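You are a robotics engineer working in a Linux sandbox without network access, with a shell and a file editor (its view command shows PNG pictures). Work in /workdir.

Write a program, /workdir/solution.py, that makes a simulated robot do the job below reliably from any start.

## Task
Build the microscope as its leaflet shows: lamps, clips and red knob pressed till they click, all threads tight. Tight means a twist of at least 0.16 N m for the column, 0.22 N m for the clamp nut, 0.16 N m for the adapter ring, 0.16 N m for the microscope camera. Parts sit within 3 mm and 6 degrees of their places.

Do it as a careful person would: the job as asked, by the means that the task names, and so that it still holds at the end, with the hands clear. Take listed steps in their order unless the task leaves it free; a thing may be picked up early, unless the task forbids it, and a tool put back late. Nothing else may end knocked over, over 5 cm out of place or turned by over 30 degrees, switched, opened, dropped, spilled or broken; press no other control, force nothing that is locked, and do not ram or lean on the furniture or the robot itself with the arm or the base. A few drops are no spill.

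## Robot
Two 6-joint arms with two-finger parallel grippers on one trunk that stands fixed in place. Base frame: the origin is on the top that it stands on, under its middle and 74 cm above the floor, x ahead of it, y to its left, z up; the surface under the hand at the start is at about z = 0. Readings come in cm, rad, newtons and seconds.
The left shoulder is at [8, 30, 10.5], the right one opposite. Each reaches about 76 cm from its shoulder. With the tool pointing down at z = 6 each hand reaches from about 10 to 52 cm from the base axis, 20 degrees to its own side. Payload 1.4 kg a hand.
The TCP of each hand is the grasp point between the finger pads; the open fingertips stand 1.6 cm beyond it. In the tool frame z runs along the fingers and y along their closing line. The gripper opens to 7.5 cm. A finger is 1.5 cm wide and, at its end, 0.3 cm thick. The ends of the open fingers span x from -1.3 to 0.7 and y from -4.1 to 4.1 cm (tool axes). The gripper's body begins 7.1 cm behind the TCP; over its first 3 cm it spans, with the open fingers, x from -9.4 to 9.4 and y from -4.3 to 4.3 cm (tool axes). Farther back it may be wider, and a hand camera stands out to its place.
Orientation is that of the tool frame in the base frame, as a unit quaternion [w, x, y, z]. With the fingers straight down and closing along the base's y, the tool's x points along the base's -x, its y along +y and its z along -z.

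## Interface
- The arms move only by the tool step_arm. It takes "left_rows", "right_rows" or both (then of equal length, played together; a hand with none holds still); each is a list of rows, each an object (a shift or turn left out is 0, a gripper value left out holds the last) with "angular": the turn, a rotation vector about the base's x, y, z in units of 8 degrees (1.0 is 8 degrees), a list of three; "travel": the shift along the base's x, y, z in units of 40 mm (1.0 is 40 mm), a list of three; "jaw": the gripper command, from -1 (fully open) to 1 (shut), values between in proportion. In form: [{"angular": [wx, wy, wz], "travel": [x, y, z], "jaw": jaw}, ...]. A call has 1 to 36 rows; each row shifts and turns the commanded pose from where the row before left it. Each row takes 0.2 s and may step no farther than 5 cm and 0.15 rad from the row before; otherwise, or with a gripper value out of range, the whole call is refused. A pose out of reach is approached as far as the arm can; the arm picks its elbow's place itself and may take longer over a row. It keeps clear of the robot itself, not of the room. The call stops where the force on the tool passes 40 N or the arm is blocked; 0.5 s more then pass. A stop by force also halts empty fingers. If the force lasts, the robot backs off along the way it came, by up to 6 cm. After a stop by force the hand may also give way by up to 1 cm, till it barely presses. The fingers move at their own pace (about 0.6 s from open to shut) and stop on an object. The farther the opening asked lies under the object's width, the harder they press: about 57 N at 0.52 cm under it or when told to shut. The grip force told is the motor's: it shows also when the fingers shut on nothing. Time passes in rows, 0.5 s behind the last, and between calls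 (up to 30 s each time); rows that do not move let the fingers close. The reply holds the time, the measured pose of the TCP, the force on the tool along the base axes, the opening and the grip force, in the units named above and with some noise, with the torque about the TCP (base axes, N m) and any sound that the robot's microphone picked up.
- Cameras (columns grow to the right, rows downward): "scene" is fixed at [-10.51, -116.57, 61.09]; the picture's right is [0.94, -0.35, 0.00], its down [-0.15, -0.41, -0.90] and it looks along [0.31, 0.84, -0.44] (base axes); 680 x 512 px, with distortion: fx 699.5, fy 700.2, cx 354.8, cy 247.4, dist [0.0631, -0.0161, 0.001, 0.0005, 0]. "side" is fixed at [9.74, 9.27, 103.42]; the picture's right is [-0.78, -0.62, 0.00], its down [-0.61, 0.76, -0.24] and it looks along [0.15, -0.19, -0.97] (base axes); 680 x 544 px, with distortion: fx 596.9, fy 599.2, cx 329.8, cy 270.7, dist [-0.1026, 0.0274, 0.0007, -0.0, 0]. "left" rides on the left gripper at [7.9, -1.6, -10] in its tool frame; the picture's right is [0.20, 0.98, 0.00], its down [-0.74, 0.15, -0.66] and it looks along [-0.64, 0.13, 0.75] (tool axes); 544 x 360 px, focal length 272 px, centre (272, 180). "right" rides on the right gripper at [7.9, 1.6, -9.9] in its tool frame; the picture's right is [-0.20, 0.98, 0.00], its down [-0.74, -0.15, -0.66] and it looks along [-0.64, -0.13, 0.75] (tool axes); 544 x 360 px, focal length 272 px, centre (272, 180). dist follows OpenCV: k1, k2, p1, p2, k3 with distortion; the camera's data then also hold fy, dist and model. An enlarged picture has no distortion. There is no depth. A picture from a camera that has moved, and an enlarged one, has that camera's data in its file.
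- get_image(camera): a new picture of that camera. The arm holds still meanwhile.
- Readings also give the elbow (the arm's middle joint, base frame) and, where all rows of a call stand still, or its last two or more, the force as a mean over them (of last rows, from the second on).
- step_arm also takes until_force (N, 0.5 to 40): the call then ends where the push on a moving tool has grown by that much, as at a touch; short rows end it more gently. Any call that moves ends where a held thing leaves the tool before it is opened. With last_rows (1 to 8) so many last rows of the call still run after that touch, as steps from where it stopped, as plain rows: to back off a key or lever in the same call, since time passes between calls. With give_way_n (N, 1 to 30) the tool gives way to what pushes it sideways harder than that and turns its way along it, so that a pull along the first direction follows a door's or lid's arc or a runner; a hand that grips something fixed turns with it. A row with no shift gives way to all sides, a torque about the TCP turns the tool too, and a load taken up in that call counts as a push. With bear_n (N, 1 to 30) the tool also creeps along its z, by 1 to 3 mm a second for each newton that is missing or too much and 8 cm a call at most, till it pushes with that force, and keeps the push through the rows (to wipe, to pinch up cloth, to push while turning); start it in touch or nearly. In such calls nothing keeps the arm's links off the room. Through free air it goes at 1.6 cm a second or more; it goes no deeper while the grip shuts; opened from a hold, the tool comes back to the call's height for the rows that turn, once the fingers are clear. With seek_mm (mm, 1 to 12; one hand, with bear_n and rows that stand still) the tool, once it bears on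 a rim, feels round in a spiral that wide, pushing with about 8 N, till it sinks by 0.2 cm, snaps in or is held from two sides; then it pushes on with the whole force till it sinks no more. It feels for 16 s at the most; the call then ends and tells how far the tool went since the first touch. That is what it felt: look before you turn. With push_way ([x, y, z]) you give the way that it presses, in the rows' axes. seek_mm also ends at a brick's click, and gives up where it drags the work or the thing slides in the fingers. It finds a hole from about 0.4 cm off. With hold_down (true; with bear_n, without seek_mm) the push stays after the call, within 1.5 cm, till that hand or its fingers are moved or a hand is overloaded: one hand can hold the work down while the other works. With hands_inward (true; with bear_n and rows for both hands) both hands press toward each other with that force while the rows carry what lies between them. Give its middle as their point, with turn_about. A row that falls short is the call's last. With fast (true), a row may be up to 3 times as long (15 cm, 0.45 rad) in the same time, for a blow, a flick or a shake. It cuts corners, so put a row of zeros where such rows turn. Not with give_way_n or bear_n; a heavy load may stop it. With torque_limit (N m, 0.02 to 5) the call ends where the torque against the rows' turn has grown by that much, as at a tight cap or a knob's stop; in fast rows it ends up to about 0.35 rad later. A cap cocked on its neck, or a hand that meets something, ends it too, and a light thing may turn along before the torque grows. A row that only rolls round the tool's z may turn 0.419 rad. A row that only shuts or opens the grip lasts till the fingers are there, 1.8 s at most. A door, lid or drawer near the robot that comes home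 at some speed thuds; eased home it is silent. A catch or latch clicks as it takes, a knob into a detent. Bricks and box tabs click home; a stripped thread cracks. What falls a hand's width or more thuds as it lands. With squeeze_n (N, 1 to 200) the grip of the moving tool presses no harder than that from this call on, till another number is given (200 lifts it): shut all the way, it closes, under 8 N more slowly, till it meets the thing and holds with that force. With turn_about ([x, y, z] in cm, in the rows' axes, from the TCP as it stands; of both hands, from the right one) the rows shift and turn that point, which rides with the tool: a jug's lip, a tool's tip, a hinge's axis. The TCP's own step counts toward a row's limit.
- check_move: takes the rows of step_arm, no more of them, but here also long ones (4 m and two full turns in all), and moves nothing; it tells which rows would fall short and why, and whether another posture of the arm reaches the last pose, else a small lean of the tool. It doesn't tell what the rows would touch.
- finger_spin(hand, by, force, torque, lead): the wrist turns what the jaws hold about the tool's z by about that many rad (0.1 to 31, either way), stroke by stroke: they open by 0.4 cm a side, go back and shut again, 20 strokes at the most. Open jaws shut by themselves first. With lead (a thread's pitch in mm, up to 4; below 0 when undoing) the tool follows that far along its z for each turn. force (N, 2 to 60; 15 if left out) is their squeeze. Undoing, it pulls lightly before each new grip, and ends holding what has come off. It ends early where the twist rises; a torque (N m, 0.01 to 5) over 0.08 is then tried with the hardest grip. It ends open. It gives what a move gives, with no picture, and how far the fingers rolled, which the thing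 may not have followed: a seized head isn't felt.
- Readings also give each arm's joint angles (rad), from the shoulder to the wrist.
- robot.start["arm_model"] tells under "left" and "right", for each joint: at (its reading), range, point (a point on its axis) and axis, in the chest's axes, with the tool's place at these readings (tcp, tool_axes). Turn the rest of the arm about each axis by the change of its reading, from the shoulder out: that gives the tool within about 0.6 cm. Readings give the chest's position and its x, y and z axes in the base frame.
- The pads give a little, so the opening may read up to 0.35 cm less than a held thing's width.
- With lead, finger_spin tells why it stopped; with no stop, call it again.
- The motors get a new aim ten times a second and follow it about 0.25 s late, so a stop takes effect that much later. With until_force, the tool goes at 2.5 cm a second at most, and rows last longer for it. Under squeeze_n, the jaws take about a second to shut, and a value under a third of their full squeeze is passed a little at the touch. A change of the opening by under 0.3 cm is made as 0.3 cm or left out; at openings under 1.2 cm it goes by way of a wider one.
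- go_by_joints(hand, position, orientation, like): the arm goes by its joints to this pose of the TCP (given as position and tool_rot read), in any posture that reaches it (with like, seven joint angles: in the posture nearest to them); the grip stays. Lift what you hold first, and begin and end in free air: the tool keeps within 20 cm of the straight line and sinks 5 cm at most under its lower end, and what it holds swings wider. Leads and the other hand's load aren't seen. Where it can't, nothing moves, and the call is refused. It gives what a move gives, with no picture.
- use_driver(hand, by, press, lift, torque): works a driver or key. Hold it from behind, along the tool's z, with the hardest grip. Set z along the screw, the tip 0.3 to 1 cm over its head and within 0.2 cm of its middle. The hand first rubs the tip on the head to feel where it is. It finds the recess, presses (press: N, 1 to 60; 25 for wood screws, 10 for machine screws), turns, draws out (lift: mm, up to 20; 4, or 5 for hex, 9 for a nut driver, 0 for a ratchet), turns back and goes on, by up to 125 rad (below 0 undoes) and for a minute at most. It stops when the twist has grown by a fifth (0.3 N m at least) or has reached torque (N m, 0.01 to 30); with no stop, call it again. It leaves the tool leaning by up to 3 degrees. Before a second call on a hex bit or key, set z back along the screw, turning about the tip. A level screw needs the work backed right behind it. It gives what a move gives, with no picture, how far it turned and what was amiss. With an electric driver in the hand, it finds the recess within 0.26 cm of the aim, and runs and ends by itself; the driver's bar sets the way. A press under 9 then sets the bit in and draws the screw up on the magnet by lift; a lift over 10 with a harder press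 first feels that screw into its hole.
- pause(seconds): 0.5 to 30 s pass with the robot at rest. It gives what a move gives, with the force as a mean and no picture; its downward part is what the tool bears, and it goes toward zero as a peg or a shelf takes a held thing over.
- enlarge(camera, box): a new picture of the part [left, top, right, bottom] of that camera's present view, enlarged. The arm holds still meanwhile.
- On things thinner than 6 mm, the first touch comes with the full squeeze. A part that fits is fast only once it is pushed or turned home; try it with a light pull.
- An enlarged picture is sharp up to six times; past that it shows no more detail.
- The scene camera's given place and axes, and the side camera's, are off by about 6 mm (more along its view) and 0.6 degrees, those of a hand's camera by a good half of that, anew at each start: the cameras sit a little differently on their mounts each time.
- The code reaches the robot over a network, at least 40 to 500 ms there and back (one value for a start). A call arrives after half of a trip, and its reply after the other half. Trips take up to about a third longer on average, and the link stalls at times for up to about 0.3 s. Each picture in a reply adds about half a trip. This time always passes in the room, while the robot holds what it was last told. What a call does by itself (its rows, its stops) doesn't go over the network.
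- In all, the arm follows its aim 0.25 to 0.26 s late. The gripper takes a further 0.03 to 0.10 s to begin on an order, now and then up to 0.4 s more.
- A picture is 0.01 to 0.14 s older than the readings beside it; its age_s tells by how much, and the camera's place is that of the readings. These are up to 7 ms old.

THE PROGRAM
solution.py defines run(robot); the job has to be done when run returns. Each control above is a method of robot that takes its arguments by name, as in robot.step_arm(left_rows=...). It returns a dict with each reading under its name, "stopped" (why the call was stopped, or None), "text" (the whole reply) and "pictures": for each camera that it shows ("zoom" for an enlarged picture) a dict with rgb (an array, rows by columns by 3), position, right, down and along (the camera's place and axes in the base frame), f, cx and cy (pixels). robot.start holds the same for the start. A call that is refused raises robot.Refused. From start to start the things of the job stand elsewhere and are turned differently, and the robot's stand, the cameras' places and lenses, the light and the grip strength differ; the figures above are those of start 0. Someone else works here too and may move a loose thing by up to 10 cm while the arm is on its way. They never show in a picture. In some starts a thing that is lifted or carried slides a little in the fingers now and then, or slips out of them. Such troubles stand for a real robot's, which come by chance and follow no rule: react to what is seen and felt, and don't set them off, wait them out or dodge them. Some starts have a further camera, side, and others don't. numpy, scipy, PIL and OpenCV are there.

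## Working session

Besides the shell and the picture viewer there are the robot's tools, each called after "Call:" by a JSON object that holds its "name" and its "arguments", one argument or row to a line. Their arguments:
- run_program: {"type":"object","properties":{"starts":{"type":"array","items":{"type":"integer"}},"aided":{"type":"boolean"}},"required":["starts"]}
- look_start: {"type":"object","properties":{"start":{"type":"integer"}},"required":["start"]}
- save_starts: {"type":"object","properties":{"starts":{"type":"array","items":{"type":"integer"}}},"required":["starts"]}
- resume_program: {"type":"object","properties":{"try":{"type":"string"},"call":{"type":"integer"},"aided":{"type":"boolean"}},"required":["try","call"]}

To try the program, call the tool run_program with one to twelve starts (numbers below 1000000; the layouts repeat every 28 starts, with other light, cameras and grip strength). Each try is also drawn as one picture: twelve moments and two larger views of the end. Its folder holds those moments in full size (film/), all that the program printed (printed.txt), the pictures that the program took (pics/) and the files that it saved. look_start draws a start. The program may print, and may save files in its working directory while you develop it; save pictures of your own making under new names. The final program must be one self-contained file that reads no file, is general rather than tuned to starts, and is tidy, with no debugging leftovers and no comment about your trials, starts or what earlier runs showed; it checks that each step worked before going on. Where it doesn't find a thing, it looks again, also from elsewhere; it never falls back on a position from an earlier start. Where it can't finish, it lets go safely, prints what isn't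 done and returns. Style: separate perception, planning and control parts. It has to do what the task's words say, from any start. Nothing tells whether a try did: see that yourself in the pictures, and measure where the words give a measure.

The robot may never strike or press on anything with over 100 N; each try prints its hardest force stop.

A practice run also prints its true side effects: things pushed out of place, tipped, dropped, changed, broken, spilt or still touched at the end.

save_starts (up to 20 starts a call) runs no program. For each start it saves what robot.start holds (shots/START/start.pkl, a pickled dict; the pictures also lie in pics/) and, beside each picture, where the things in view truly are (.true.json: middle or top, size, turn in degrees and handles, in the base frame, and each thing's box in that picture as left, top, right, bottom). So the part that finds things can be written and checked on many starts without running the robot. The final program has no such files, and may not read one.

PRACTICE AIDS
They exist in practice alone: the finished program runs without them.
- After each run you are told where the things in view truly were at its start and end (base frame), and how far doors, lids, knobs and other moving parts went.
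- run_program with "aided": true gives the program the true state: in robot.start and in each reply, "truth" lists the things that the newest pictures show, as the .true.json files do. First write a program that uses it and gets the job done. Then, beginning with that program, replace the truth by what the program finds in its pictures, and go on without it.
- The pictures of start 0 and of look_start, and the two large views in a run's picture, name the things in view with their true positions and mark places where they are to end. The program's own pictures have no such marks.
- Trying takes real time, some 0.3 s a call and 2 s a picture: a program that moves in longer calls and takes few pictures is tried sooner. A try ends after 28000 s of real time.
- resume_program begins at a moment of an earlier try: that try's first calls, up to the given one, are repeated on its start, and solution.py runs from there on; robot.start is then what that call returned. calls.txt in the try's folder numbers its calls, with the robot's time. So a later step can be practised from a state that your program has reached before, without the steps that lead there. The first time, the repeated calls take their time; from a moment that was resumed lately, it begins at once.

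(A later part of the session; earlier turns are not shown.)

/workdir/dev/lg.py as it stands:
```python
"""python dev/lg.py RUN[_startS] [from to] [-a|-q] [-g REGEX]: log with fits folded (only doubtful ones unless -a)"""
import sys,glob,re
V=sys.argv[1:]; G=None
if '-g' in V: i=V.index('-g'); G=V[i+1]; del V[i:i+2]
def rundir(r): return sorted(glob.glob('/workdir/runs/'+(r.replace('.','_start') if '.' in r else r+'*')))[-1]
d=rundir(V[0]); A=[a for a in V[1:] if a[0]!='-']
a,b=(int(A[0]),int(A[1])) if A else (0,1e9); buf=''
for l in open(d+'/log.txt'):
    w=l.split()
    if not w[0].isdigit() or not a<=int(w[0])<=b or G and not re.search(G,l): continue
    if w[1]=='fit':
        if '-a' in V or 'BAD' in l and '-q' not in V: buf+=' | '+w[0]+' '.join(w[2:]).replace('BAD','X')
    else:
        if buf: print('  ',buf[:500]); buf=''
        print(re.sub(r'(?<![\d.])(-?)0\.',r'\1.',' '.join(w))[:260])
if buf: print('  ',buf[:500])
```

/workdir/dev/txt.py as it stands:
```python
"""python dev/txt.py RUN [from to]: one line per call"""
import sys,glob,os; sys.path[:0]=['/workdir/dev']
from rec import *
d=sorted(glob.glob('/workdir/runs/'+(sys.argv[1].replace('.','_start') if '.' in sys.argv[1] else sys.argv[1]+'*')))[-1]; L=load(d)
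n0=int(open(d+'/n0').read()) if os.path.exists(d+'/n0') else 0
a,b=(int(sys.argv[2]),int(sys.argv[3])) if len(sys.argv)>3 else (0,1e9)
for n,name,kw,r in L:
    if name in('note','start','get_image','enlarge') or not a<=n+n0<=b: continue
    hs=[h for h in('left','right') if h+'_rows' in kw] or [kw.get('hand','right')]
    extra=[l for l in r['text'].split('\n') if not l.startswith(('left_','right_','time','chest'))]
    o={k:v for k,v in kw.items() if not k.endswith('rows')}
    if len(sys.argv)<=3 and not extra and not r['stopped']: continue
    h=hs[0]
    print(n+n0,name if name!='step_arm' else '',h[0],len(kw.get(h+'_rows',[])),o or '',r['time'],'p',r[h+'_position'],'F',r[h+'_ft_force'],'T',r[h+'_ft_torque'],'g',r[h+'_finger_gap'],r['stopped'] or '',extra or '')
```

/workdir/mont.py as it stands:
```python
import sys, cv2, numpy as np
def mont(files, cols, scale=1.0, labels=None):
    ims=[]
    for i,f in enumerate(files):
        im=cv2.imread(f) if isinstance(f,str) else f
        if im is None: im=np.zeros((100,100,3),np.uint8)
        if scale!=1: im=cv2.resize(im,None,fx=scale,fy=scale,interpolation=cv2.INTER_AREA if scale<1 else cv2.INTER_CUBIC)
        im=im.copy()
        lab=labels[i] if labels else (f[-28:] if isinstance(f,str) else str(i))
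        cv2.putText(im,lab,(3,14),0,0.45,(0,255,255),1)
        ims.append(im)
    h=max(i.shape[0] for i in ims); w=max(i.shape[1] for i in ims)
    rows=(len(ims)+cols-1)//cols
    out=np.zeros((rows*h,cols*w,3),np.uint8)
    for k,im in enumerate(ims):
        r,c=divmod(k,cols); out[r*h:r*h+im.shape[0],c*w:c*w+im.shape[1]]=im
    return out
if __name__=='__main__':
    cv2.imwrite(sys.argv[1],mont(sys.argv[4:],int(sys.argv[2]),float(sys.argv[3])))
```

Call:
{"name": "run_program", "arguments": {
  "starts": [136,137,138,139,140,141,142,143,144,145,146,147]
}}

```text
start 136: the program ran to its end; ended at 2958 s after 1381 calls; force stops 0; side effects: none; picture: runs/066_start136/film.png
truly, at the start (base frame, cm): microscope base middle [28.9, -6.7, 2.0], turned -95.0 degrees; stage plate middle [18.8, -38.3, 1.8], turned -94.0 degrees; collar middle [15.7, 9.5, 0.6], turned -82.0 degrees; lamp bracket middle [30.6, 8.5, 1.0], turned -91.0 degrees; ring light middle [44.8, -25.1, 1.1], turned -74.0 degrees; spacer tube middle [30.8, 16.4, 2.3], turned -86.0 degrees; focus arm middle [30.4, -22.1, 2.0], turned -89.0 degrees; screen bracket middle [43.7, 18.1, 0.9], turned -96.0 degrees; brass washer middle [21.0, -30.2, 1.7], turned -94.0 degrees; zoom lens middle [31.8, 22.6, 4.8], turned -107.0 degrees; small monitor middle [34.1, -40.5, 4.4], turned -94.0 degrees; stage clip middle [27.1, -39.4, 1.9], turned -94.0 degrees; spot lamp middle [27.4, -29.7, 4.4], turned -94.0 degrees; spot lamp middle [27.1, -34.4, 4.4], turned -94.0 degrees; dimmer knob middle [35.8, 16.5, 0.9], turned -89.0 degrees; column middle [34.3, -30.3, 10.8], turned -94.0 degrees
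truly, at the end (base frame, cm): microscope base middle [28.9, -6.7, 2.0], turned -95.0 degrees; stage plate middle [26.5, -6.4, 2.3], turned -24.0 degrees; collar middle [36.4, -7.3, 8.2], turned -154.0 degrees; lamp bracket middle [30.6, -6.7, 9.8], turned -96.0 degrees; ring light middle [26.5, -6.2, 10.2], turned -37.0 degrees; spacer tube middle [36.4, -7.3, 13.0], turned -150.0 degrees; focus arm middle [31.0, -6.8, 17.2], turned -96.0 degrees; screen bracket middle [35.7, -14.2, 20.1], turned -96.0 degrees; brass washer middle [36.4, -7.4, 21.0], turned -145.0 degrees; zoom lens middle [26.5, -6.3, 17.0], turned -120.0 degrees; small monitor middle [35.4, -16.7, 23.4], turned -96.0 degrees; stage clip middle [29.1, -4.5, 3.1], turned -95.0 degrees; spot lamp middle [32.4, -1.1, 5.6], turned -96.0 degrees; stage clip middle [28.7, -8.8, 3.1], turned -96.0 degrees; spot lamp middle [31.4, -12.7, 5.6], turned -95.0 degrees; dimmer knob middle [19.9, -11.7, 3.2], turned 149.0 degrees

start 137: the program ran to its end; ended at 1309 s after 654 calls; force stops 0; side effects: none; picture: runs/066_start137/film.png
truly, at the start (base frame, cm): microscope base middle [28.9, -17.2, 2.0], turned -94.0 degrees; stage plate middle [30.6, -48.1, 1.8], turned -90.0 degrees; collar middle [18.9, 6.8, 0.6], turned -93.0 degrees; lamp bracket middle [29.1, -1.7, 1.0], turned -92.0 degrees; ring light middle [45.1, -29.8, 1.1], turned -84.0 degrees; spacer tube middle [17.0, -3.5, 2.3], turned -86.0 degrees; focus arm middle [29.6, -30.8, 2.0], turned -91.0 degrees; screen bracket middle [44.4, 3.5, 0.9], turned -111.0 degrees; brass washer middle [32.1, -39.9, 1.7], turned -90.0 degrees; zoom lens middle [36.0, 13.8, 4.8], turned -89.0 degrees; small monitor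 middle [46.0, -49.0, 4.4], turned -90.0 degrees; stage clip middle [38.9, -48.5, 1.9], turned -90.0 degrees; spot lamp middle [38.4, -38.8, 4.4], turned -90.0 degrees; stage clip middle [39.0, -53.0, 1.9], turned -90.0 degrees; spot lamp middle [38.4, -43.5, 4.4], turned -90.0 degrees; dimmer knob middle [28.9, 9.5, 0.9], turned -75.0 degrees
truly, at the end (base frame, cm): microscope base middle [28.8, -17.3, 2.0], turned -94.0 degrees; stage plate middle [26.3, -17.0, 2.3], turned 64.0 degrees; collar middle [36.3, -17.9, 8.2], turned -152.0 degrees; lamp bracket middle [30.6, -17.4, 9.7], turned -95.0 degrees; ring light middle [26.4, -17.0, 10.0], turned -52.0 degrees; spacer tube middle [36.3, -17.8, 13.1], turned -159.0 degrees; focus arm middle [30.9, -17.2, 17.2], turned -97.0 degrees; screen bracket middle [29.7, -19.5, 19.5], turned -166.0 degrees; brass washer middle [36.3, -17.8, 21.4], turned -73.0 degrees; zoom lens middle [36.0, 13.8, 4.8], turned -89.0 degrees; small monitor middle [45.9, -49.0, 4.4], turned -90.0 degrees; stage clip middle [29.0, -15.1, 3.1], turned -94.0 degrees; spot lamp middle [32.3, -11.7, 5.6], turned -95.0 degrees; stage clip middle [28.7, -19.5, 3.1], turned -95.0 degrees; spot lamp middle [31.4, -23.3, 5.6], turned -95.0 degrees; dimmer knob middle [19.9, -22.4, 3.2], turned 130.0 degrees
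CRASH 654 RuntimeError('cut off') ['m:build:19', 'm:persist:257', 'd:keep:32']

start 138: the program ran to its end; ended at 2315 s after 1260 calls; force stops 0; side effects: none; picture: runs/066_start138/film.png
truly, at the start (base frame, cm): microscope base middle [36.4, -7.0, 2.0], turned -95.0 degrees; stage plate middle [31.7, -38.5, 1.8], turned -93.0 degrees; collar middle [16.6, 4.9, 0.6], turned -75.0 degrees; lamp bracket middle [29.7, 7.7, 1.0], turned -90.0 degrees; ring light middle [46.4, -21.2, 1.1], turned -95.0 degrees; spacer tube middle [27.7, 17.1, 2.3], turned -73.0 degrees; focus arm middle [29.7, -21.0, 2.0], turned -86.0 degrees; screen bracket middle [45.3, 17.4, 0.9], turned -103.0 degrees; brass washer middle [33.7, -30.4, 1.7], turned -93.0 degrees; zoom lens middle [36.4, 22.9, 4.8], turned -96.0 degrees; small monitor middle [47.0, -40.3, 4.4], turned -93.0 degrees; stage clip middle [40.0, -39.4, 1.9], turned -93.0 degrees; spot lamp middle [40.1, -29.7, 4.4], turned -93.0 degrees; stage clip middle [39.7, -43.9, 1.9], turned -93.0 degrees; spot lamp middle [39.8, -34.4, 4.4], turned -93.0 degrees; dimmer knob middle [32.7, 15.6, 0.9], turned -115.0 degrees
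truly, at the end (base frame, cm): microscope base middle [36.4, -7.0, 2.0], turned -95.0 degrees; stage plate middle [33.9, -6.8, 2.3], turned 24.0 degrees; collar middle [43.8, -7.6, 8.2], turned -110.0 degrees; lamp bracket middle [38.1, -7.1, 9.8], turned -95.0 degrees; ring light middle [33.9, -6.7, 10.2], turned -68.0 degrees; spacer tube middle [43.9, -7.7, 13.0], turned -76.0 degrees; focus arm middle [38.4, -7.1, 17.2], turned -96.0 degrees; screen bracket middle [43.2, -14.5, 20.1], turned -96.0 degrees; brass washer middle [43.9, -7.7, 21.0], turned -84.0 degrees; zoom lens middle [33.9, -6.6, 17.0], turned -104.0 degrees; small monitor middle [42.9, -17.0, 23.4], turned -96.0 degrees; stage clip middle [36.6, -4.8, 3.1], turned -95.0 degrees; spot lamp middle [39.9, -1.5, 5.6], turned -95.0 degrees; stage clip middle [36.2, -9.2, 3.1], turned -95.0 degrees; spot lamp middle [39.0, -13.0, 5.6], turned -95.0 degrees; dimmer knob middle [27.5, -12.1, 3.2], turned 160.0 degrees

start 139: the program ran to its end; ended at 2958 s after 1398 calls; force stops 0; side effects: none; picture: runs/066_start139/film.png
truly, at the start (base frame, cm): microscope base middle [32.1, -7.1, 2.0], turned -98.0 degrees; stage plate middle [25.1, -39.0, 1.8], turned -92.0 degrees; collar middle [23.7, 14.9, 0.6], turned -93.0 degrees; lamp bracket middle [28.0, 7.3, 1.0], turned -90.0 degrees; ring light middle [41.1, -22.6, 1.1], turned -101.0 degrees; spacer tube middle [31.9, 17.2, 2.3], turned -93.0 degrees; focus arm middle [27.1, -21.8, 2.0], turned -96.0 degrees; screen bracket middle [42.3, 13.6, 0.9], turned -85.0 degrees; brass washer middle [27.0, -30.9, 1.7], turned -92.0 degrees; zoom lens middle [34.2, 23.1, 4.8], turned -88.0 degrees; small monitor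 middle [40.4, -40.6, 4.4], turned -92.0 degrees; stage clip middle [33.4, -39.8, 1.9], turned -92.0 degrees; spot lamp middle [33.4, -30.1, 4.4], turned -92.0 degrees; stage clip middle [33.2, -44.3, 1.9], turned -92.0 degrees; spot lamp middle [33.2, -34.8, 4.4], turned -92.0 degrees; dimmer knob middle [36.2, 13.7, 0.9], turned -90.0 degrees
truly, at the end (base frame, cm): microscope base middle [32.1, -7.1, 2.0], turned -98.0 degrees; stage plate middle [29.6, -6.8, 2.3], turned 58.0 degrees; collar middle [39.5, -8.2, 8.2], turned -86.0 degrees; lamp bracket middle [33.8, -7.3, 9.8], turned -99.0 degrees; ring light middle [29.7, -6.6, 10.2], turned -79.0 degrees; spacer tube middle [39.6, -8.2, 13.0], turned -112.0 degrees; focus arm middle [34.1, -7.3, 17.2], turned -99.0 degrees; screen bracket middle [38.5, -15.0, 20.1], turned -99.0 degrees; brass washer middle [39.6, -8.2, 21.0], turned -70.0 degrees; zoom lens middle [29.6, -6.6, 17.0], turned -54.0 degrees; small monitor middle [38.0, -17.5, 23.4], turned -99.0 degrees; stage clip middle [32.4, -4.9, 3.1], turned -98.0 degrees; spot lamp middle [36.0, -1.8, 5.6], turned -99.0 degrees; stage clip middle [31.8, -9.2, 3.1], turned -100.0 degrees; spot lamp middle [34.3, -13.3, 5.6], turned -98.0 degrees; dimmer knob middle [22.9, -11.6, 3.2], turned 148.0 degrees

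start 140: the program ran to its end; ended at 2110 s after 1248 calls; force stops 0; side effects: none; picture: runs/066_start140/film.png
truly, at the start (base frame, cm): microscope base middle [37.6, -6.6, 2.0], turned -84.0 degrees; stage plate middle [25.7, -41.9, 1.8], turned -75.0 degrees; collar middle [12.3, 4.8, 0.6], turned -98.0 degrees; lamp bracket middle [28.3, 8.7, 1.0], turned -92.0 degrees; ring light middle [44.2, -21.2, 1.1], turned -75.0 degrees; spacer tube middle [22.8, 17.0, 2.3], turned -99.0 degrees; focus arm middle [30.8, -21.0, 2.0], turned -89.0 degrees; screen bracket middle [45.6, 17.5, 0.9], turned -104.0 degrees; brass washer middle [25.2, -33.6, 1.7], turned -75.0 degrees; zoom lens middle [34.6, 21.3, 4.8], turned -89.0 degrees; small monitor middle [40.9, -39.0, 4.4], turned -75.0 degrees; stage clip middle [34.0, -40.3, 1.9], turned -75.0 degrees; spot lamp middle [31.1, -31.0, 4.4], turned -75.0 degrees; stage clip middle [35.1, -44.7, 1.9], turned -75.0 degrees; spot lamp middle [32.3, -35.6, 4.4], turned -75.0 degrees; dimmer knob middle [32.1, 15.3, 0.9], turned -65.0 degrees
truly, at the end (base frame, cm): microscope base middle [37.6, -6.6, 2.0], turned -84.0 degrees; stage plate middle [35.1, -6.8, 2.3], turned 73.0 degrees; collar middle [45.0, -5.9, 8.2], turned 179.0 degrees; lamp bracket middle [39.3, -6.4, 9.8], turned -85.0 degrees; ring light middle [35.2, -6.7, 10.1], turned -38.0 degrees; spacer tube middle [45.0, -5.9, 13.0], turned -87.0 degrees; focus arm middle [39.6, -6.4, 17.2], turned -84.0 degrees; screen bracket middle [45.6, -12.7, 20.1], turned -85.0 degrees; brass washer middle [45.1, -5.8, 21.0], turned -33.0 degrees; zoom lens middle [35.0, -6.8, 17.0], turned -56.0 degrees; small monitor middle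 [45.8, -15.2, 23.4], turned -85.0 degrees; stage clip middle [37.3, -4.4, 3.1], turned -84.0 degrees; spot lamp middle [40.0, -0.5, 5.6], turned -85.0 degrees; stage clip middle [37.8, -8.8, 3.1], turned -84.0 degrees; spot lamp middle [41.2, -12.0, 5.6], turned -85.0 degrees; dimmer knob middle [29.7, -13.2, 3.2], turned -64.0 degrees

start 141: the program ran to its end; ended at 2337 s after 1297 calls; force stops 0; side effects: none; picture: runs/066_start141/film.png
truly, at the start (base frame, cm): microscope base middle [32.2, -7.7, 2.0], turned -97.0 degrees; stage plate middle [32.0, -42.8, 1.8], turned -90.0 degrees; collar middle [24.8, 19.3, 0.6], turned -99.0 degrees; lamp bracket middle [27.2, 6.9, 1.0], turned -92.0 degrees; ring light middle [40.3, -25.1, 1.1], turned -68.0 degrees; spacer tube middle [30.3, 14.9, 2.3], turned -68.0 degrees; focus arm middle [26.5, -22.3, 2.0], turned -91.0 degrees; screen bracket middle [44.2, 16.5, 0.9], turned -97.0 degrees; brass washer middle [33.6, -34.6, 1.7], turned -90.0 degrees; zoom lens middle [31.7, 22.1, 4.8], turned -113.0 degrees; small monitor middle [47.4, -43.8, 4.4], turned -90.0 degrees; stage clip middle [40.4, -43.3, 1.9], turned -90.0 degrees; spot lamp middle [39.9, -33.6, 4.4], turned -90.0 degrees; stage clip middle [40.4, -47.8, 1.9], turned -90.0 degrees; spot lamp middle [39.9, -38.3, 4.4], turned -90.0 degrees; dimmer knob middle [38.0, 11.9, 0.9], turned -81.0 degrees
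truly, at the end (base frame, cm): microscope base middle [32.2, -7.6, 2.0], turned -96.0 degrees; stage plate middle [29.7, -7.4, 2.3], turned -2.0 degrees; collar middle [39.6, -8.5, 8.2], turned 175.0 degrees; lamp bracket middle [33.9, -7.7, 9.8], turned -98.0 degrees; ring light middle [29.7, -7.2, 10.1], turned -49.0 degrees; spacer tube middle [39.6, -8.5, 13.0], turned -106.0 degrees; focus arm middle [34.2, -7.8, 17.2], turned -97.0 degrees; screen bracket middle [38.8, -15.3, 20.1], turned -96.0 degrees; brass washer middle [39.7, -8.5, 21.0], turned -82.0 degrees; zoom lens middle [29.7, -7.3, 17.0], turned 175.0 degrees; small monitor middle [38.5, -17.9, 23.4], turned -96.0 degrees; stage clip middle [32.4, -5.5, 3.1], turned -96.0 degrees; spot lamp middle [35.9, -2.2, 5.6], turned -97.0 degrees; stage clip middle [31.9, -9.8, 3.1], turned -97.0 degrees; spot lamp middle [34.6, -13.7, 5.6], turned -96.0 degrees; dimmer knob middle [23.1, -12.5, 3.2], turned -46.0 degrees

start 142: the program ran to its end; ended at 2615 s after 1421 calls; force stops 0; side effects: none; picture: runs/066_start142/film.png
truly, at the start (base frame, cm): microscope base middle [33.8, -8.3, 2.0], turned -91.0 degrees; stage plate middle [23.2, -37.8, 1.8], turned -107.0 degrees; collar middle [22.7, 17.5, 0.6], turned -94.0 degrees; lamp bracket middle [31.7, 7.6, 1.0], turned -85.0 degrees; ring light middle [43.0, -21.2, 1.1], turned -90.0 degrees; spacer tube middle [27.9, 19.0, 2.3], turned -109.0 degrees; focus arm middle [27.5, -21.1, 2.0], turned -92.0 degrees; screen bracket middle [45.0, 17.7, 0.9], turned -99.0 degrees; brass washer middle [27.2, -30.4, 1.7], turned -107.0 degrees; zoom lens middle [34.1, 22.5, 4.8], turned -80.0 degrees; small monitor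 middle [37.6, -43.3, 4.4], turned -107.0 degrees; stage clip middle [31.0, -40.8, 1.9], turned -107.0 degrees; spot lamp middle [33.5, -31.4, 4.4], turned -107.0 degrees; stage clip middle [29.7, -45.1, 1.9], turned -107.0 degrees; spot lamp middle [32.1, -35.9, 4.4], turned -107.0 degrees; dimmer knob middle [34.0, 16.8, 0.9], turned -95.0 degrees
truly, at the end (base frame, cm): microscope base middle [33.9, -8.2, 2.0], turned -91.0 degrees; stage plate middle [31.3, -8.2, 2.3], turned -129.0 degrees; collar middle [41.4, -8.4, 8.2], turned -139.0 degrees; lamp bracket middle [35.6, -8.3, 9.8], turned -91.0 degrees; ring light middle [31.4, -8.2, 10.1], turned -63.0 degrees; spacer tube middle [41.4, -8.5, 13.0], turned -119.0 degrees; focus arm middle [35.9, -8.3, 17.2], turned -92.0 degrees; screen bracket middle [41.1, -15.3, 20.1], turned -92.0 degrees; brass washer middle [41.4, -8.4, 21.0], turned -75.0 degrees; zoom lens middle [31.3, -8.1, 17.0], turned -169.0 degrees; small monitor middle [41.0, -17.9, 23.4], turned -92.0 degrees; stage clip middle [33.9, -6.0, 3.1], turned -91.0 degrees; spot lamp middle [37.0, -2.5, 5.6], turned -92.0 degrees; stage clip middle [33.8, -10.4, 3.1], turned -91.0 degrees; spot lamp middle [36.7, -14.1, 5.6], turned -91.0 degrees; dimmer knob middle [25.2, -13.8, 3.2], turned -151.0 degrees

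start 143: the program ran to its end; ended at 2342 s after 1295 calls; force stops 0; side effects: none; picture: runs/066_start143/film.png
truly, at the start (base frame, cm): microscope base middle [33.1, -7.3, 2.0], turned -83.0 degrees; stage plate middle [22.2, -39.5, 1.8], turned -98.0 degrees; collar middle [16.2, 6.4, 0.6], turned -121.0 degrees; lamp bracket middle [31.3, 8.2, 1.0], turned -95.0 degrees; ring light middle [42.8, -22.2, 1.1], turned -99.0 degrees; spacer tube middle [32.0, 18.4, 2.3], turned -90.0 degrees; focus arm middle [25.9, -21.7, 2.0], turned -83.0 degrees; screen bracket middle [43.3, 13.3, 0.9], turned -90.0 degrees; brass washer middle [25.0, -31.6, 1.7], turned -98.0 degrees; zoom lens middle [38.2, 27.0, 4.8], turned -80.0 degrees; small monitor middle [37.3, -42.7, 4.4], turned -98.0 degrees; stage clip middle [30.4, -41.2, 1.9], turned -98.0 degrees; spot lamp middle [31.4, -31.5, 4.4], turned -98.0 degrees; stage clip middle [29.7, -45.6, 1.9], turned -98.0 degrees; spot lamp middle [30.7, -36.2, 4.4], turned -98.0 degrees; dimmer knob middle [36.6, 18.0, 0.9], turned -74.0 degrees
truly, at the end (base frame, cm): microscope base middle [33.1, -7.2, 2.0], turned -83.0 degrees; stage plate middle [30.6, -7.6, 2.3], turned -53.0 degrees; collar middle [40.5, -6.3, 8.2], turned 179.0 degrees; lamp bracket middle [34.8, -7.0, 9.8], turned -84.0 degrees; ring light middle [30.6, -7.4, 10.1], turned -63.0 degrees; spacer tube middle [40.5, -6.3, 13.0], turned -90.0 degrees; focus arm middle [35.1, -7.0, 17.2], turned -84.0 degrees; screen bracket middle [41.3, -13.1, 20.1], turned -84.0 degrees; brass washer middle [40.6, -6.4, 21.0], turned -60.0 degrees; zoom lens middle [30.6, -7.5, 17.0], turned -60.0 degrees; small monitor middle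 [41.5, -15.7, 23.4], turned -83.0 degrees; stage clip middle [32.8, -5.1, 3.1], turned -83.0 degrees; spot lamp middle [35.4, -1.1, 5.6], turned -83.0 degrees; spot lamp middle [36.8, -12.6, 5.6], turned -83.0 degrees; dimmer knob middle [25.4, -14.0, 3.2], turned -147.0 degrees; column middle [40.5, -6.3, 12.6], turned -83.0 degrees

start 144: the program ran to its end; ended at 2121 s after 1203 calls; force stops 0; side effects: scope screen is still touched; picture: runs/066_start144/film.png
truly, at the start (base frame, cm): microscope base middle [37.1, -7.4, 2.0], turned -83.0 degrees; stage plate middle [24.7, -38.0, 1.8], turned -102.0 degrees; collar middle [15.8, 12.3, 0.6], turned -105.0 degrees; lamp bracket middle [27.5, 9.1, 1.0], turned -89.0 degrees; ring light middle [42.9, -21.7, 1.1], turned -90.0 degrees; spacer tube middle [29.1, 17.3, 2.3], turned -95.0 degrees; focus arm middle [29.6, -21.2, 2.0], turned -90.0 degrees; screen bracket middle [46.6, 12.4, 0.9], turned -82.0 degrees; brass washer middle [27.9, -30.3, 1.7], turned -102.0 degrees; zoom lens middle [37.1, 21.4, 4.8], turned -89.0 degrees; small monitor middle [39.6, -42.1, 4.4], turned -102.0 degrees; stage clip middle [32.8, -40.2, 1.9], turned -102.0 degrees; spot lamp middle [34.3, -30.6, 4.4], turned -102.0 degrees; stage clip middle [31.9, -44.6, 1.9], turned -102.0 degrees; spot lamp middle [33.4, -35.2, 4.4], turned -102.0 degrees; dimmer knob middle [38.3, 11.8, 0.9], turned -76.0 degrees
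truly, at the end (base frame, cm): microscope base middle [37.1, -7.4, 2.0], turned -83.0 degrees; stage plate middle [34.6, -7.7, 2.3], turned -83.0 degrees; collar middle [44.5, -6.5, 8.2], turned -156.0 degrees; lamp bracket middle [38.8, -7.1, 9.8], turned -84.0 degrees; ring light middle [34.6, -7.5, 10.1], turned -137.0 degrees; spacer tube middle [44.5, -6.5, 13.0], turned -107.0 degrees; focus arm middle [39.1, -7.1, 17.2], turned -83.0 degrees; screen bracket middle [45.3, -13.3, 20.1], turned -84.0 degrees; brass washer middle [44.5, -6.5, 21.0], turned -32.0 degrees; zoom lens middle [34.5, -7.7, 17.0], turned -35.0 degrees; small monitor middle [18.3, -9.6, 10.4], turned -64.0 degrees; stage clip middle [36.8, -5.2, 3.1], turned -83.0 degrees; spot lamp middle [39.4, -1.3, 5.6], turned -84.0 degrees; stage clip middle [37.3, -9.6, 3.1], turned -83.0 degrees; spot lamp middle [40.8, -12.8, 5.6], turned -83.0 degrees; dimmer knob middle [29.4, -14.2, 3.2], turned -170.0 degrees
CRASH 1203 RuntimeError('cut off') ['m:build:19', 'm:persist:257', 'd:keep:32']

start 145: the program ran to its end; ended at 2458 s after 1440 calls; force stops 0; side effects: none; picture: runs/066_start145/film.png
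truly, at the start (base frame, cm): microscope base middle [28.3, -7.0, 2.0], turned -91.0 degrees; stage plate middle [25.8, -40.7, 1.8], turned -81.0 degrees; collar middle [18.5, 8.9, 0.6], turned -92.0 degrees; lamp bracket middle [29.8, 8.3, 1.0], turned -90.0 degrees; ring light middle [42.9, -20.8, 1.1], turned -88.0 degrees; spacer tube middle [32.1, 19.2, 2.3], turned -93.0 degrees; focus arm middle [30.8, -20.6, 2.0], turned -87.0 degrees; screen bracket middle [42.6, 14.3, 0.9], turned -93.0 degrees; brass washer middle [26.0, -32.3, 1.7], turned -81.0 degrees; zoom lens middle [37.5, 27.2, 4.8], turned -105.0 degrees; small monitor middle [41.1, -39.2, 4.4], turned -81.0 degrees; stage clip middle [34.1, -39.8, 1.9], turned -81.0 degrees; spot lamp middle [32.1, -30.3, 4.4], turned -81.0 degrees; stage clip middle [34.9, -44.3, 1.9], turned -81.0 degrees; spot lamp middle [32.9, -35.0, 4.4], turned -81.0 degrees; dimmer knob middle [28.4, 14.4, 0.9], turned -95.0 degrees
truly, at the end (base frame, cm): microscope base middle [28.3, -7.0, 2.0], turned -91.0 degrees; stage plate middle [25.9, -6.9, 2.3], turned 54.0 degrees; collar middle [35.8, -7.1, 8.2], turned 21.0 degrees; lamp bracket middle [30.0, -7.0, 9.8], turned -91.0 degrees; ring light middle [25.8, -6.9, 10.2], turned -108.0 degrees; spacer tube middle [35.8, -7.1, 13.0], turned -66.0 degrees; focus arm middle [30.4, -7.0, 17.2], turned -92.0 degrees; screen bracket middle [35.7, -14.0, 20.1], turned -91.0 degrees; brass washer middle [35.9, -7.1, 21.0], turned -20.0 degrees; zoom lens middle [25.8, -6.9, 17.0], turned -141.0 degrees; small monitor middle [35.6, -16.5, 23.4], turned -91.0 degrees; stage clip middle [28.3, -4.8, 3.1], turned -90.0 degrees; spot lamp middle [31.4, -1.2, 5.6],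 turned -91.0 degrees; stage clip middle [28.3, -9.2, 3.1], turned -90.0 degrees; spot lamp middle [31.3, -12.8, 5.6], turned -91.0 degrees; dimmer knob middle [19.8, -12.7, 3.2], turned 150.0 degrees

start 146: the program ran to its end; ended at 2734 s after 1356 calls; force stops 0; side effects: none; picture: runs/066_start146/film.png
truly, at the start (base frame, cm): microscope base middle [34.8, -6.7, 2.0], turned -96.0 degrees; stage plate middle [30.4, -40.0, 1.8], turned -94.0 degrees; collar middle [14.9, 5.5, 0.6], turned -64.0 degrees; lamp bracket middle [30.2, 8.6, 1.0], turned -87.0 degrees; ring light middle [43.8, -21.5, 1.1], turned -111.0 degrees; spacer tube middle [25.0, 16.4, 2.3], turned -72.0 degrees; focus arm middle [28.8, -22.0, 2.0], turned -86.0 degrees; screen bracket middle [46.3, 12.7, 0.9], turned -79.0 degrees; brass washer middle [32.6, -32.0, 1.7], turned -94.0 degrees; zoom lens middle [38.5, 26.7, 4.8], turned -72.0 degrees; small monitor middle [45.7, -42.1, 4.4], turned -94.0 degrees; stage clip middle [38.7, -41.1, 1.9], turned -94.0 degrees; spot lamp middle [38.9, -31.4, 4.4], turned -94.0 degrees; stage clip middle [38.4, -45.6, 1.9], turned -94.0 degrees; spot lamp middle [38.6, -36.1, 4.4], turned -94.0 degrees; dimmer knob middle [34.0, 15.4, 0.9], turned -104.0 degrees
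truly, at the end (base frame, cm): microscope base middle [34.8, -6.8, 2.0], turned -96.0 degrees; stage plate middle [32.3, -6.6, 2.3], turned 14.0 degrees; collar middle [42.3, -7.6, 8.2], turned -103.0 degrees; lamp bracket middle [36.5, -6.9, 9.8], turned -97.0 degrees; ring light middle [32.3, -6.3, 10.2], turned -125.0 degrees; spacer tube middle [42.3, -7.6, 13.0], turned -61.0 degrees; focus arm middle [36.8, -6.9, 17.2], turned -97.0 degrees; screen bracket middle [41.5, -14.4, 20.2], turned -96.0 degrees; brass washer middle [42.3, -7.6, 21.0], turned -96.0 degrees; zoom lens middle [32.3, -6.4, 17.0], turned 5.0 degrees; small monitor middle [41.1, -16.9, 23.5], turned -96.0 degrees; stage clip middle [35.0, -4.6, 3.1], turned -94.0 degrees; spot lamp middle [38.4, -1.3, 5.6], turned -96.0 degrees; stage clip middle [34.5, -9.0, 3.1], turned -96.0 degrees; spot lamp middle [37.2, -12.9, 5.6], turned -96.0 degrees; dimmer knob middle [25.7, -11.7, 3.2], turned 148.0 degrees

start 147: the program ran to its end; ended at 2752 s after 1055 calls; force stops 0; side effects: none; picture: runs/066_start147/film.png
truly, at the start (base frame, cm): microscope base middle [35.1, -7.1, 2.0], turned -83.0 degrees; stage plate middle [32.9, -38.5, 1.8], turned -89.0 degrees; collar middle [11.4, 4.8, 0.6], turned -58.0 degrees; lamp bracket middle [30.7, 8.9, 1.0], turned -91.0 degrees; ring light middle [43.5, -21.2, 1.1], turned -84.0 degrees; spacer tube middle [24.4, 16.8, 2.3], turned -81.0 degrees; focus arm middle [29.6, -21.2, 2.0], turned -90.0 degrees; screen bracket middle [44.1, 15.5, 0.9], turned -75.0 degrees; brass washer middle [34.3, -30.3, 1.7], turned -89.0 degrees; zoom lens middle [35.7, 22.8, 4.8], turned -95.0 degrees; small monitor middle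 [48.3, -39.1, 4.4], turned -89.0 degrees; stage clip middle [41.3, -38.8, 1.9], turned -89.0 degrees; spot lamp middle [40.6, -29.1, 4.4], turned -89.0 degrees; stage clip middle [41.4, -43.3, 1.9], turned -89.0 degrees; spot lamp middle [40.7, -33.8, 4.4], turned -89.0 degrees; dimmer knob middle [30.9, 15.8, 0.9], turned -77.0 degrees
truly, at the end (base frame, cm): microscope base middle [35.1, -7.1, 2.0], turned -83.0 degrees; stage plate middle [32.6, -7.4, 2.3], turned 37.0 degrees; collar middle [42.5, -6.1, 8.2], turned -113.0 degrees; lamp bracket middle [36.9, -7.5, 9.7], turned -76.0 degrees; ring light middle [32.8, -8.5, 10.0], turned -88.0 degrees; spacer tube middle [42.5, -6.2, 13.1], turned -58.0 degrees; focus arm middle [37.3, -7.9, 17.2], turned -72.0 degrees; screen bracket middle [43.5, -12.9, 19.7], turned -81.0 degrees; brass washer middle [42.5, -6.2, 21.3], turned -56.0 degrees; zoom lens middle [35.7, 22.8, 4.8], turned -95.0 degrees; small monitor middle [48.3, -39.1, 4.4], turned -88.0 degrees; stage clip middle [34.8, -4.9, 3.1], turned -83.0 degrees; spot lamp middle [37.3, -0.9, 5.6], turned -83.0 degrees; stage clip middle [35.3, -9.3, 3.1], turned -83.0 degrees; spot lamp middle [38.8, -12.5, 5.6], turned -83.0 degrees; dimmer knob middle [27.3, -13.9, 3.2], turned -150.0 degrees
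CRASH 1055 RuntimeError('cut off') ['m:build:19', 'm:persist:257', 'd:keep:32']
```

```bash
cd /workdir; for s in 136 137 138 139 140 141 142 143 144 145 146 147; do echo "== $s"; grep -h "TROUBLE\|MAKE ROOM\|REDO" runs/066_start$s/log.txt | cut -c1-170 | head -14; done
```

```text
== 136
561 TROUBLE the screen bracket is not where it should be
== 137
452 TROUBLE the ring light is not where it should be
633 TROUBLE the screen bracket is not where it should be
646 TROUBLE no way to turn the nut
650 TROUBLE no way to turn the nut
654 TROUBLE no way to turn the nut
== 138
381 TROUBLE the right arm was stopped on its way: stopped in row 4 (right hand): the held thing left the tool; the commanded pose is now the measured one
== 139
== 140
526 TROUBLE the screen bracket is not where it should be
== 141
211 TROUBLE the right hand was stopped: stopped in row 5 (right hand): the held thing left the tool; the commanded pose is now the measured one
259 REDO lamp 2
== 142
75 TROUBLE the nut is not where it should be
566 TROUBLE the right hand was stopped: stopped in row 4 (right hand): the held thing left the tool; the commanded pose is now the measured one
== 143
85 TROUBLE the screen bracket is not where it should be
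119 REDO plate
1084 TROUBLE the focus arm is not where it should be
== 144
502 TROUBLE the focus arm is not where it should be
1194 TROUBLE no hold in which the monitor can be put home
1197 TROUBLE no hold in which the monitor can be put home
1200 TROUBLE no hold in which the monitor can be put home
1203 TROUBLE no hold in which the monitor can be put home
== 145
437 TROUBLE the spacer is not where it should be
634 TROUBLE no free path for the right arm
1387 TROUBLE no hold in which the monitor can be put home
== 146
802 TROUBLE the adapter is not where it should be
== 147
75 REDO knob
539 TROUBLE the screen bracket is not where it should be
608 REDO screen bracket
638 REDO screen bracket
750 TROUBLE the right hand doesn't get to its hold
804 TROUBLE the nut is not where it should be
922 TROUBLE the right arm was stopped on its way: the arm would meet the robot's body
1055 TROUBLE the nut is not to be found
```

```bash
cd /workdir && python dev/lg.py 066.137 560 660 -q | cut -c1-190 | tail -50
```

```text
560 lowered .00 [-.01 -.02 .19 -.09 .06 .01] [ 2.2 -.7 1. ]
562 squaring [-. .01 .17 -.09 .07 -.06]
565 let go [-. .01 .17 -.09 .07 -.06]
567 END screen bracket [-.08 . .1 -.93 2.28 -.01]
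567 SAVED screen bracket wall 1412 cpu 179
568 TAKE washer right 28.00 72.00 -.30 (0, 0)
573 at grasp [ .05 -.03 .1 -.31 .47 -.07]
574 width 2.67 3.00
576 in hand True [ . .05 .24 .4 .65 -.17] force [-.3 -.1 -.9]
579 remeasured right 1 [-.11 -.05 2.9 -.15 -.08 .42]
582 remeasured left [-.11 .01 2.88 -.25 -.07 .52]
587 aligned [-.03 -.02 2.04 -.1 -.01 .08]
588 lowered .90 [-.02 .07 1.56 1.41 -.23 .08] [-.2 .2 3.6]
589 nudged [-.02 .02 .87 .33 -.07 .08] [-.15 .32 1.75]
592 let go [-.02 .02 .87 .33 -.07 .08]
594 END washer [-.04 . -.12 3.71 -2.27 .06]
594 SAVED washer wall 1479 cpu 187
597 TAKE nut right 42.00 24.00 .50 (0, 0)
605 at grasp [ .23 -.01 .01 .03 .29 -.33]
606 width 3.47 3.60
608 in hand True [ .05 . .12 -.31 -.4 -.16] force [-.4 -.8 -.8]
611 remeasured right 1 [ .18 .24 2.25 -.23 .43 .26]
614 remeasured left [ .18 .18 2.27 -.22 .38 .2 ]
620 aligned [-.03 .05 1.85 .03 -.28 .15]
621 lowered .65 [ .1 -.03 .72 -.08 -.51 -.14] [-1.6 -2.8 -4. ]
624 let go [ .1 -.03 .72 -.08 -.51 -.14]
626 END nut [ .03 .03 .76 -.3 .12 -. ]
628 TAKE screen bracket right -28.00 .00 -1.10 (13.5, .88)
633 TROUBLE the screen bracket is not where it should be
633 SAVED trouble633 wall 1546 cpu 197
646 TROUBLE no way to turn the nut
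646 SAVED trouble646 wall 1583 cpu 208
650 TROUBLE no way to turn the nut
650 SAVED trouble650 wall 1590 cpu 210
654 TROUBLE no way to turn the nut
654 SAVED trouble654 wall 1594 cpu 212
654 SAVED crash wall 1594 cpu 212
```

```bash
cd /workdir && python dev/txt.py 066.137 620 646 | cut -c1-135; python dev/ov.py 066.137 625 626 629 630 632 633
```

```text
620  r 1  1229.8 p [35.96, -17.72, 24.91] F [1.8, 0.0, -0.2] T [0.0, 0.04, 0.01] g 3.47  ["right joints allow a turn about the tool's z
621  r 5  1231.7 p [36.01, -17.81, 23.82] F [-1.6, -2.8, -4.0] T [0.08, -0.02, 0.07] g 3.47  ["right joints allow a turn about the tool
622  r 1  1232.9 p [35.99, -17.74, 23.79] F [-0.1, 0.5, 2.8] T [0.01, 0.13, 0.02] g 3.47  ["right joints allow a turn about the tool's 
623  r 1  1234.2 p [35.96, -17.77, 23.74] F [-0.2, 0.3, 1.0] T [0.0, 0.05, 0.01] g 4.46  ["right joints allow a turn about the tool's z
624  r 5  1236.2 p [33.0, -17.81, 26.64] F [-0.4, -0.7, -1.6] T [0.01, -0.03, 0.02] g 4.46  ["right joints allow a turn about the tool'
627  r 1  1241.5 p [32.96, -17.81, 26.76] F [-0.4, -0.3, 0.1] T [0.01, 0.02, 0.04] g 3.07  ["right joints allow a turn about the tool's
628  r 32  1249.7 p [32.43, -31.54, 18.15] F [0.4, -1.8, -1.7] T [-0.04, -0.05, 0.07] g 3.07  ["right joints allow a turn about the too
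631  l 6  1253.9 p [33.5, -13.33, 25.41] F [-0.8, 1.3, -2.3] T [0.03, -0.02, 0.02] g 7.5  ["left joints allow a turn about the tool's z
634  l 1  1257.1 p [33.5, -13.39, 25.45] F [-0.8, 0.6, -1.4] T [-0.03, 0.04, 0.03] g 7.5  ["left joints allow a turn about the tool's z
635  r 1  1258.2 p [32.49, -31.57, 18.04] F [-0.3, 1.6, 2.4] T [0.04, 0.04, -0.06] g 3.07  ["right joints allow a turn about the tool's
636  r 5  1260.2 p [29.59, -33.03, 20.89] F [-0.1, -0.4, -2.1] T [0.0, -0.02, -0.01] g 3.07  ["right joints allow a turn about the tool
637  r 24  1267.8 p [24.88, -26.06, 8.53] F [1.6, -0.8, 0.6] T [0.04, -0.03, -0.04] g 3.07  ["right joints allow a turn about the tool'
640  r 32  1278.5 p [31.15, -28.58, 24.47] F [0.1, -3.0, 1.9] T [0.02, -0.01, 0.03] g 3.07  ["right joints allow a turn about the tool'
```

View /workdir/v/a.png

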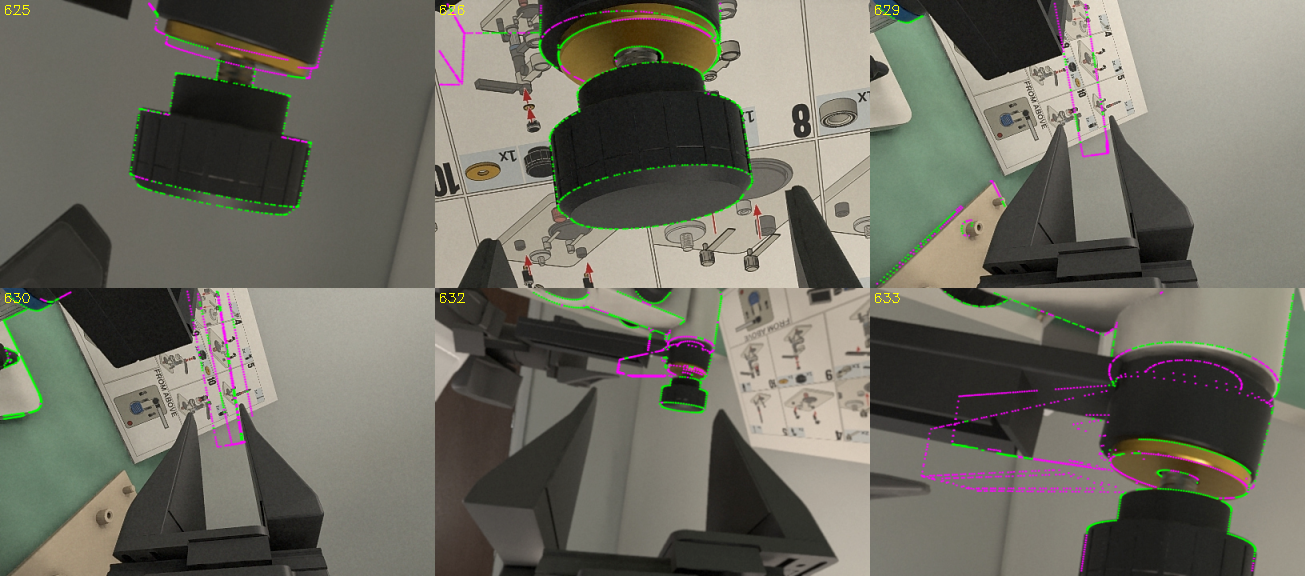

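```bash
cd /workdir && grep -E "fit . screen bracket|TAKE|END" runs/066_start137/log.txt | awk '$1>=560' | cut -c1-100 | head -50; python dev/txt.py 066.137 563 611 | cut -c1-120;  python dev/ov.py 066.137 566 577 580 593 609 612
```

```text
561    fit l screen bracket 221 0.93/1.8 
562    fit r screen bracket 300 0.85/0.5 
567    fit l screen bracket 276 0.90/1.8 
567    fit r screen bracket 300 0.82/1.6 
567 END screen bracket [-0.08  0.    0.1  -0.93  2.28 -0.01]
568 TAKE washer right 28.00 72.00 -0.30 (0, 0)
578    fit r screen bracket 300 0.83/2.7 
579    fit r screen bracket 300 0.88/0.6 
581    fit l screen bracket 110 0.88/1.7 
582    fit l screen bracket 106 0.98/1.4 
584    fit l screen bracket 213 0.54/4.8 BAD
585    fit r screen bracket 300 0.80/3.5 
593    fit l screen bracket 193 0.12/0.9 BAD
594    fit r screen bracket 284 0.31/1.3 BAD
594 END washer [-0.04  0.   -0.12  3.71 -2.27  0.06]
597 TAKE nut right 42.00 24.00 0.50 (0, 0)
610    fit r screen bracket 300 0.18/0.6 BAD
611    fit r screen bracket 173 0.48/0.7 BAD
613    fit l screen bracket 126 0.35/1.3 BAD
614    fit l screen bracket 32 0.50/1.8 BAD
616    fit l screen bracket 139 0.35/0.6 BAD
617    fit r screen bracket 300 0.40/1.5 BAD
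625    fit l screen bracket 121 0.40/1.3 BAD
626    fit r screen bracket 300 0.45/1.5 BAD
626 END nut [ 0.03  0.03  0.76 -0.3   0.12 -0.  ]
628 TAKE screen bracket right -28.00 0.00 -1.10 (13.5, 0.88)
629    fit r screen bracket 182 0.16/0.4 BAD
630    fit r screen bracket 300 0.34/1.8 BAD
630    fit r screen bracket 117 0.17/1.8 BAD
632    fit l screen bracket 225 0.09/1.5 BAD
633    fit l screen bracket 300 0.06/0.6 BAD
633    fit l screen bracket 282 0.34/2.4 BAD
641    fit r screen bracket 300 0.02/0.4 BAD
642    fit r screen bracket 300 0.03/0.7 BAD
642    fit r screen bracket 300 0.10/2.0 BAD
643    fit r screen bracket 300 0.68/4.3 BAD
644    fit l screen bracket 217 0.05/0.6 BAD
645    fit l screen bracket 300 0.10/0.6 BAD
645    fit l screen bracket 300 0.33/3.4 BAD
646    fit l screen bracket 300 0.82/3.1 
563  r 1  1128.4 p [36.28, -18.01, 21.2] F [0.2, 1.0, 1.2] T [-0.04, 0.05, -0.03] g 3.16  ["right joints allow a turn ab
564  r 1  1129.7 p [36.26, -17.97, 21.2] F [-0.6, 0.3, -0.9] T [0.0, 0.01, 0.0] g 4.25  ["right joints allow a turn abou
565  r 5  1131.8 p [34.81, -19.77, 24.48] F [0.1, 0.2, -0.5] T [0.02, -0.01, -0.05] g 4.25  ["right joints allow a turn 
568  r 22  1143.1 p [29.71, -39.18, 6.57] F [0.7, -0.9, 1.5] T [0.03, 0.01, 0.0] g 4.25  ["right joints allow a turn abo
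571  r 3  1146.4 p [30.59, -39.39, 4.88] F [-1.0, -0.7, -0.1] T [-0.02, 0.02, 0.03] g 4.25  ["right joints allow a turn 
573  r 4  1149.1 p [31.64, -39.79, 2.73] F [-0.1, -0.7, 1.3] T [0.01, -0.02, -0.02] g 4.25  ["right joints allow a turn 
574  r 1 {'squeeze_n': 200} 1150.9 p [31.6, -39.71, 2.59] F [1.2, -0.6, -0.8] T [0.03, 0.0, -0.04] g 2.67  ["right joint
575  r 4  1152.6 p [31.42, -39.56, 4.69] F [-0.3, -0.1, -0.9] T [-0.02, -0.04, 0.0] g 2.67  ["right joints allow a turn 
577  r 22  1159.7 p [35.77, -17.73, 24.73] F [-2.2, -2.6, -4.2] T [0.08, -0.06, 0.09] g 2.67  ["right joints allow a tur
580  l 5  1163.7 p [36.4, -5.29, 25.18] F [-1.8, -0.4, -0.3] T [-0.01, 0.0, 0.03] g 7.5  ["left joints allow a turn abou
583  r 2  1166.7 p [35.79, -17.72, 23.86] F [1.5, 0.3, 1.5] T [0.02, 0.04, 0.05] g 2.67  ["right joints allow a turn abo
586  r 1  1169.8 p [35.75, -17.82, 23.91] F [-0.9, 0.1, -1.7] T [-0.04, 0.01, 0.01] g 2.67  ["right joints allow a turn 
587  r 1  1171.0 p [35.83, -17.88, 23.95] F [-0.3, -0.3, -1.0] T [0.0, 0.05, -0.02] g 2.67  ["right joints allow a turn 
588  r 5  1172.9 p [35.93, -17.84, 23.44] F [-0.2, 0.2, 3.6] T [0.02, 0.02, 0.01] g 2.67  ["right joints allow a turn ab
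589  r 3  1174.4 p [35.89, -17.83, 22.75] F [-0.1, 0.2, 0.4] T [-0.01, -0.01, 0.02] g 2.67  ["right joints allow a turn 
590  r 1  1175.7 p [35.88, -17.72, 22.75] F [1.2, -0.2, 2.9] T [-0.07, -0.04, -0.02] g 2.67  ["right joints allow a turn
591  r 1  1177.0 p [35.92, -17.81, 22.75] F [-0.8, -0.2, 0.0] T [0.02, -0.01, -0.03] g 3.88  ["right joints allow a turn
592  r 5  1179.0 p [33.9, -18.24, 26.44] F [-2.3, -0.9, -3.7] T [0.06, -0.05, -0.01] g 3.88  ["right joints allow a turn
595  r 1  1183.9 p [33.89, -18.17, 26.54] F [0.3, -0.1, -1.2] T [-0.04, -0.01, 0.0] g 4.87  ["right joints allow a turn 
596  l 21  1189.1 p [20.37, 42.23, 20.73] F [1.0, 1.5, 0.6] T [0.06, -0.07, -0.05] g 7.5  ["left joints allow a turn abo
597  r 20  1194.5 p [31.89, 20.36, 5.7] F [0.0, 2.8, 0.8] T [-0.05, -0.02, -0.01] g 4.87  ["right joints allow a turn ab
600  r 3  1197.6 p [33.42, 21.0, 4.06] F [-0.7, -2.5, -0.2] T [-0.04, 0.0, -0.04] g 4.87  ["right joints allow a turn ab
602  r 4  1200.2 p [34.85, 21.7, 2.37] F [-2.5, -3.9, 0.1] T [-0.01, -0.05, -0.02] g 4.87  ["right joints allow a turn a
603  r 1  1201.5 p [35.04, 21.85, 2.15] F [2.2, 7.3, 1.6] T [-0.17, 0.02, -0.03] g 4.87  ["right joints allow a turn abo
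604  r 1  1202.6 p [34.99, 21.77, 2.09] F [0.9, 2.0, 0.2] T [0.0, 0.03, -0.03] g 4.87  ["right joints allow a turn about
605  r 1  1203.8 p [34.78, 21.6, 2.16] F [-1.8, -3.8, -0.9] T [0.05, 0.0, 0.02] g 4.87  ["right joints allow a turn abou
606  r 1 {'squeeze_n': 200} 1205.2 p [34.85, 21.51, 2.35] F [-0.9, -1.4, -0.3] T [0.02, -0.01, -0.04] g 3.47  ["right jo
607  r 4  1207.0 p [34.74, 21.22, 3.66] F [-0.4, -0.8, -0.8] T [0.01, 0.01, -0.01] g 3.47  ["right joints allow a turn a
609  r 24  1214.0 p [36.29, -17.62, 25.32] F [0.0, 0.8, 0.4] T [-0.01, -0.06, -0.03] g 3.47  ["right joints allow a turn
```

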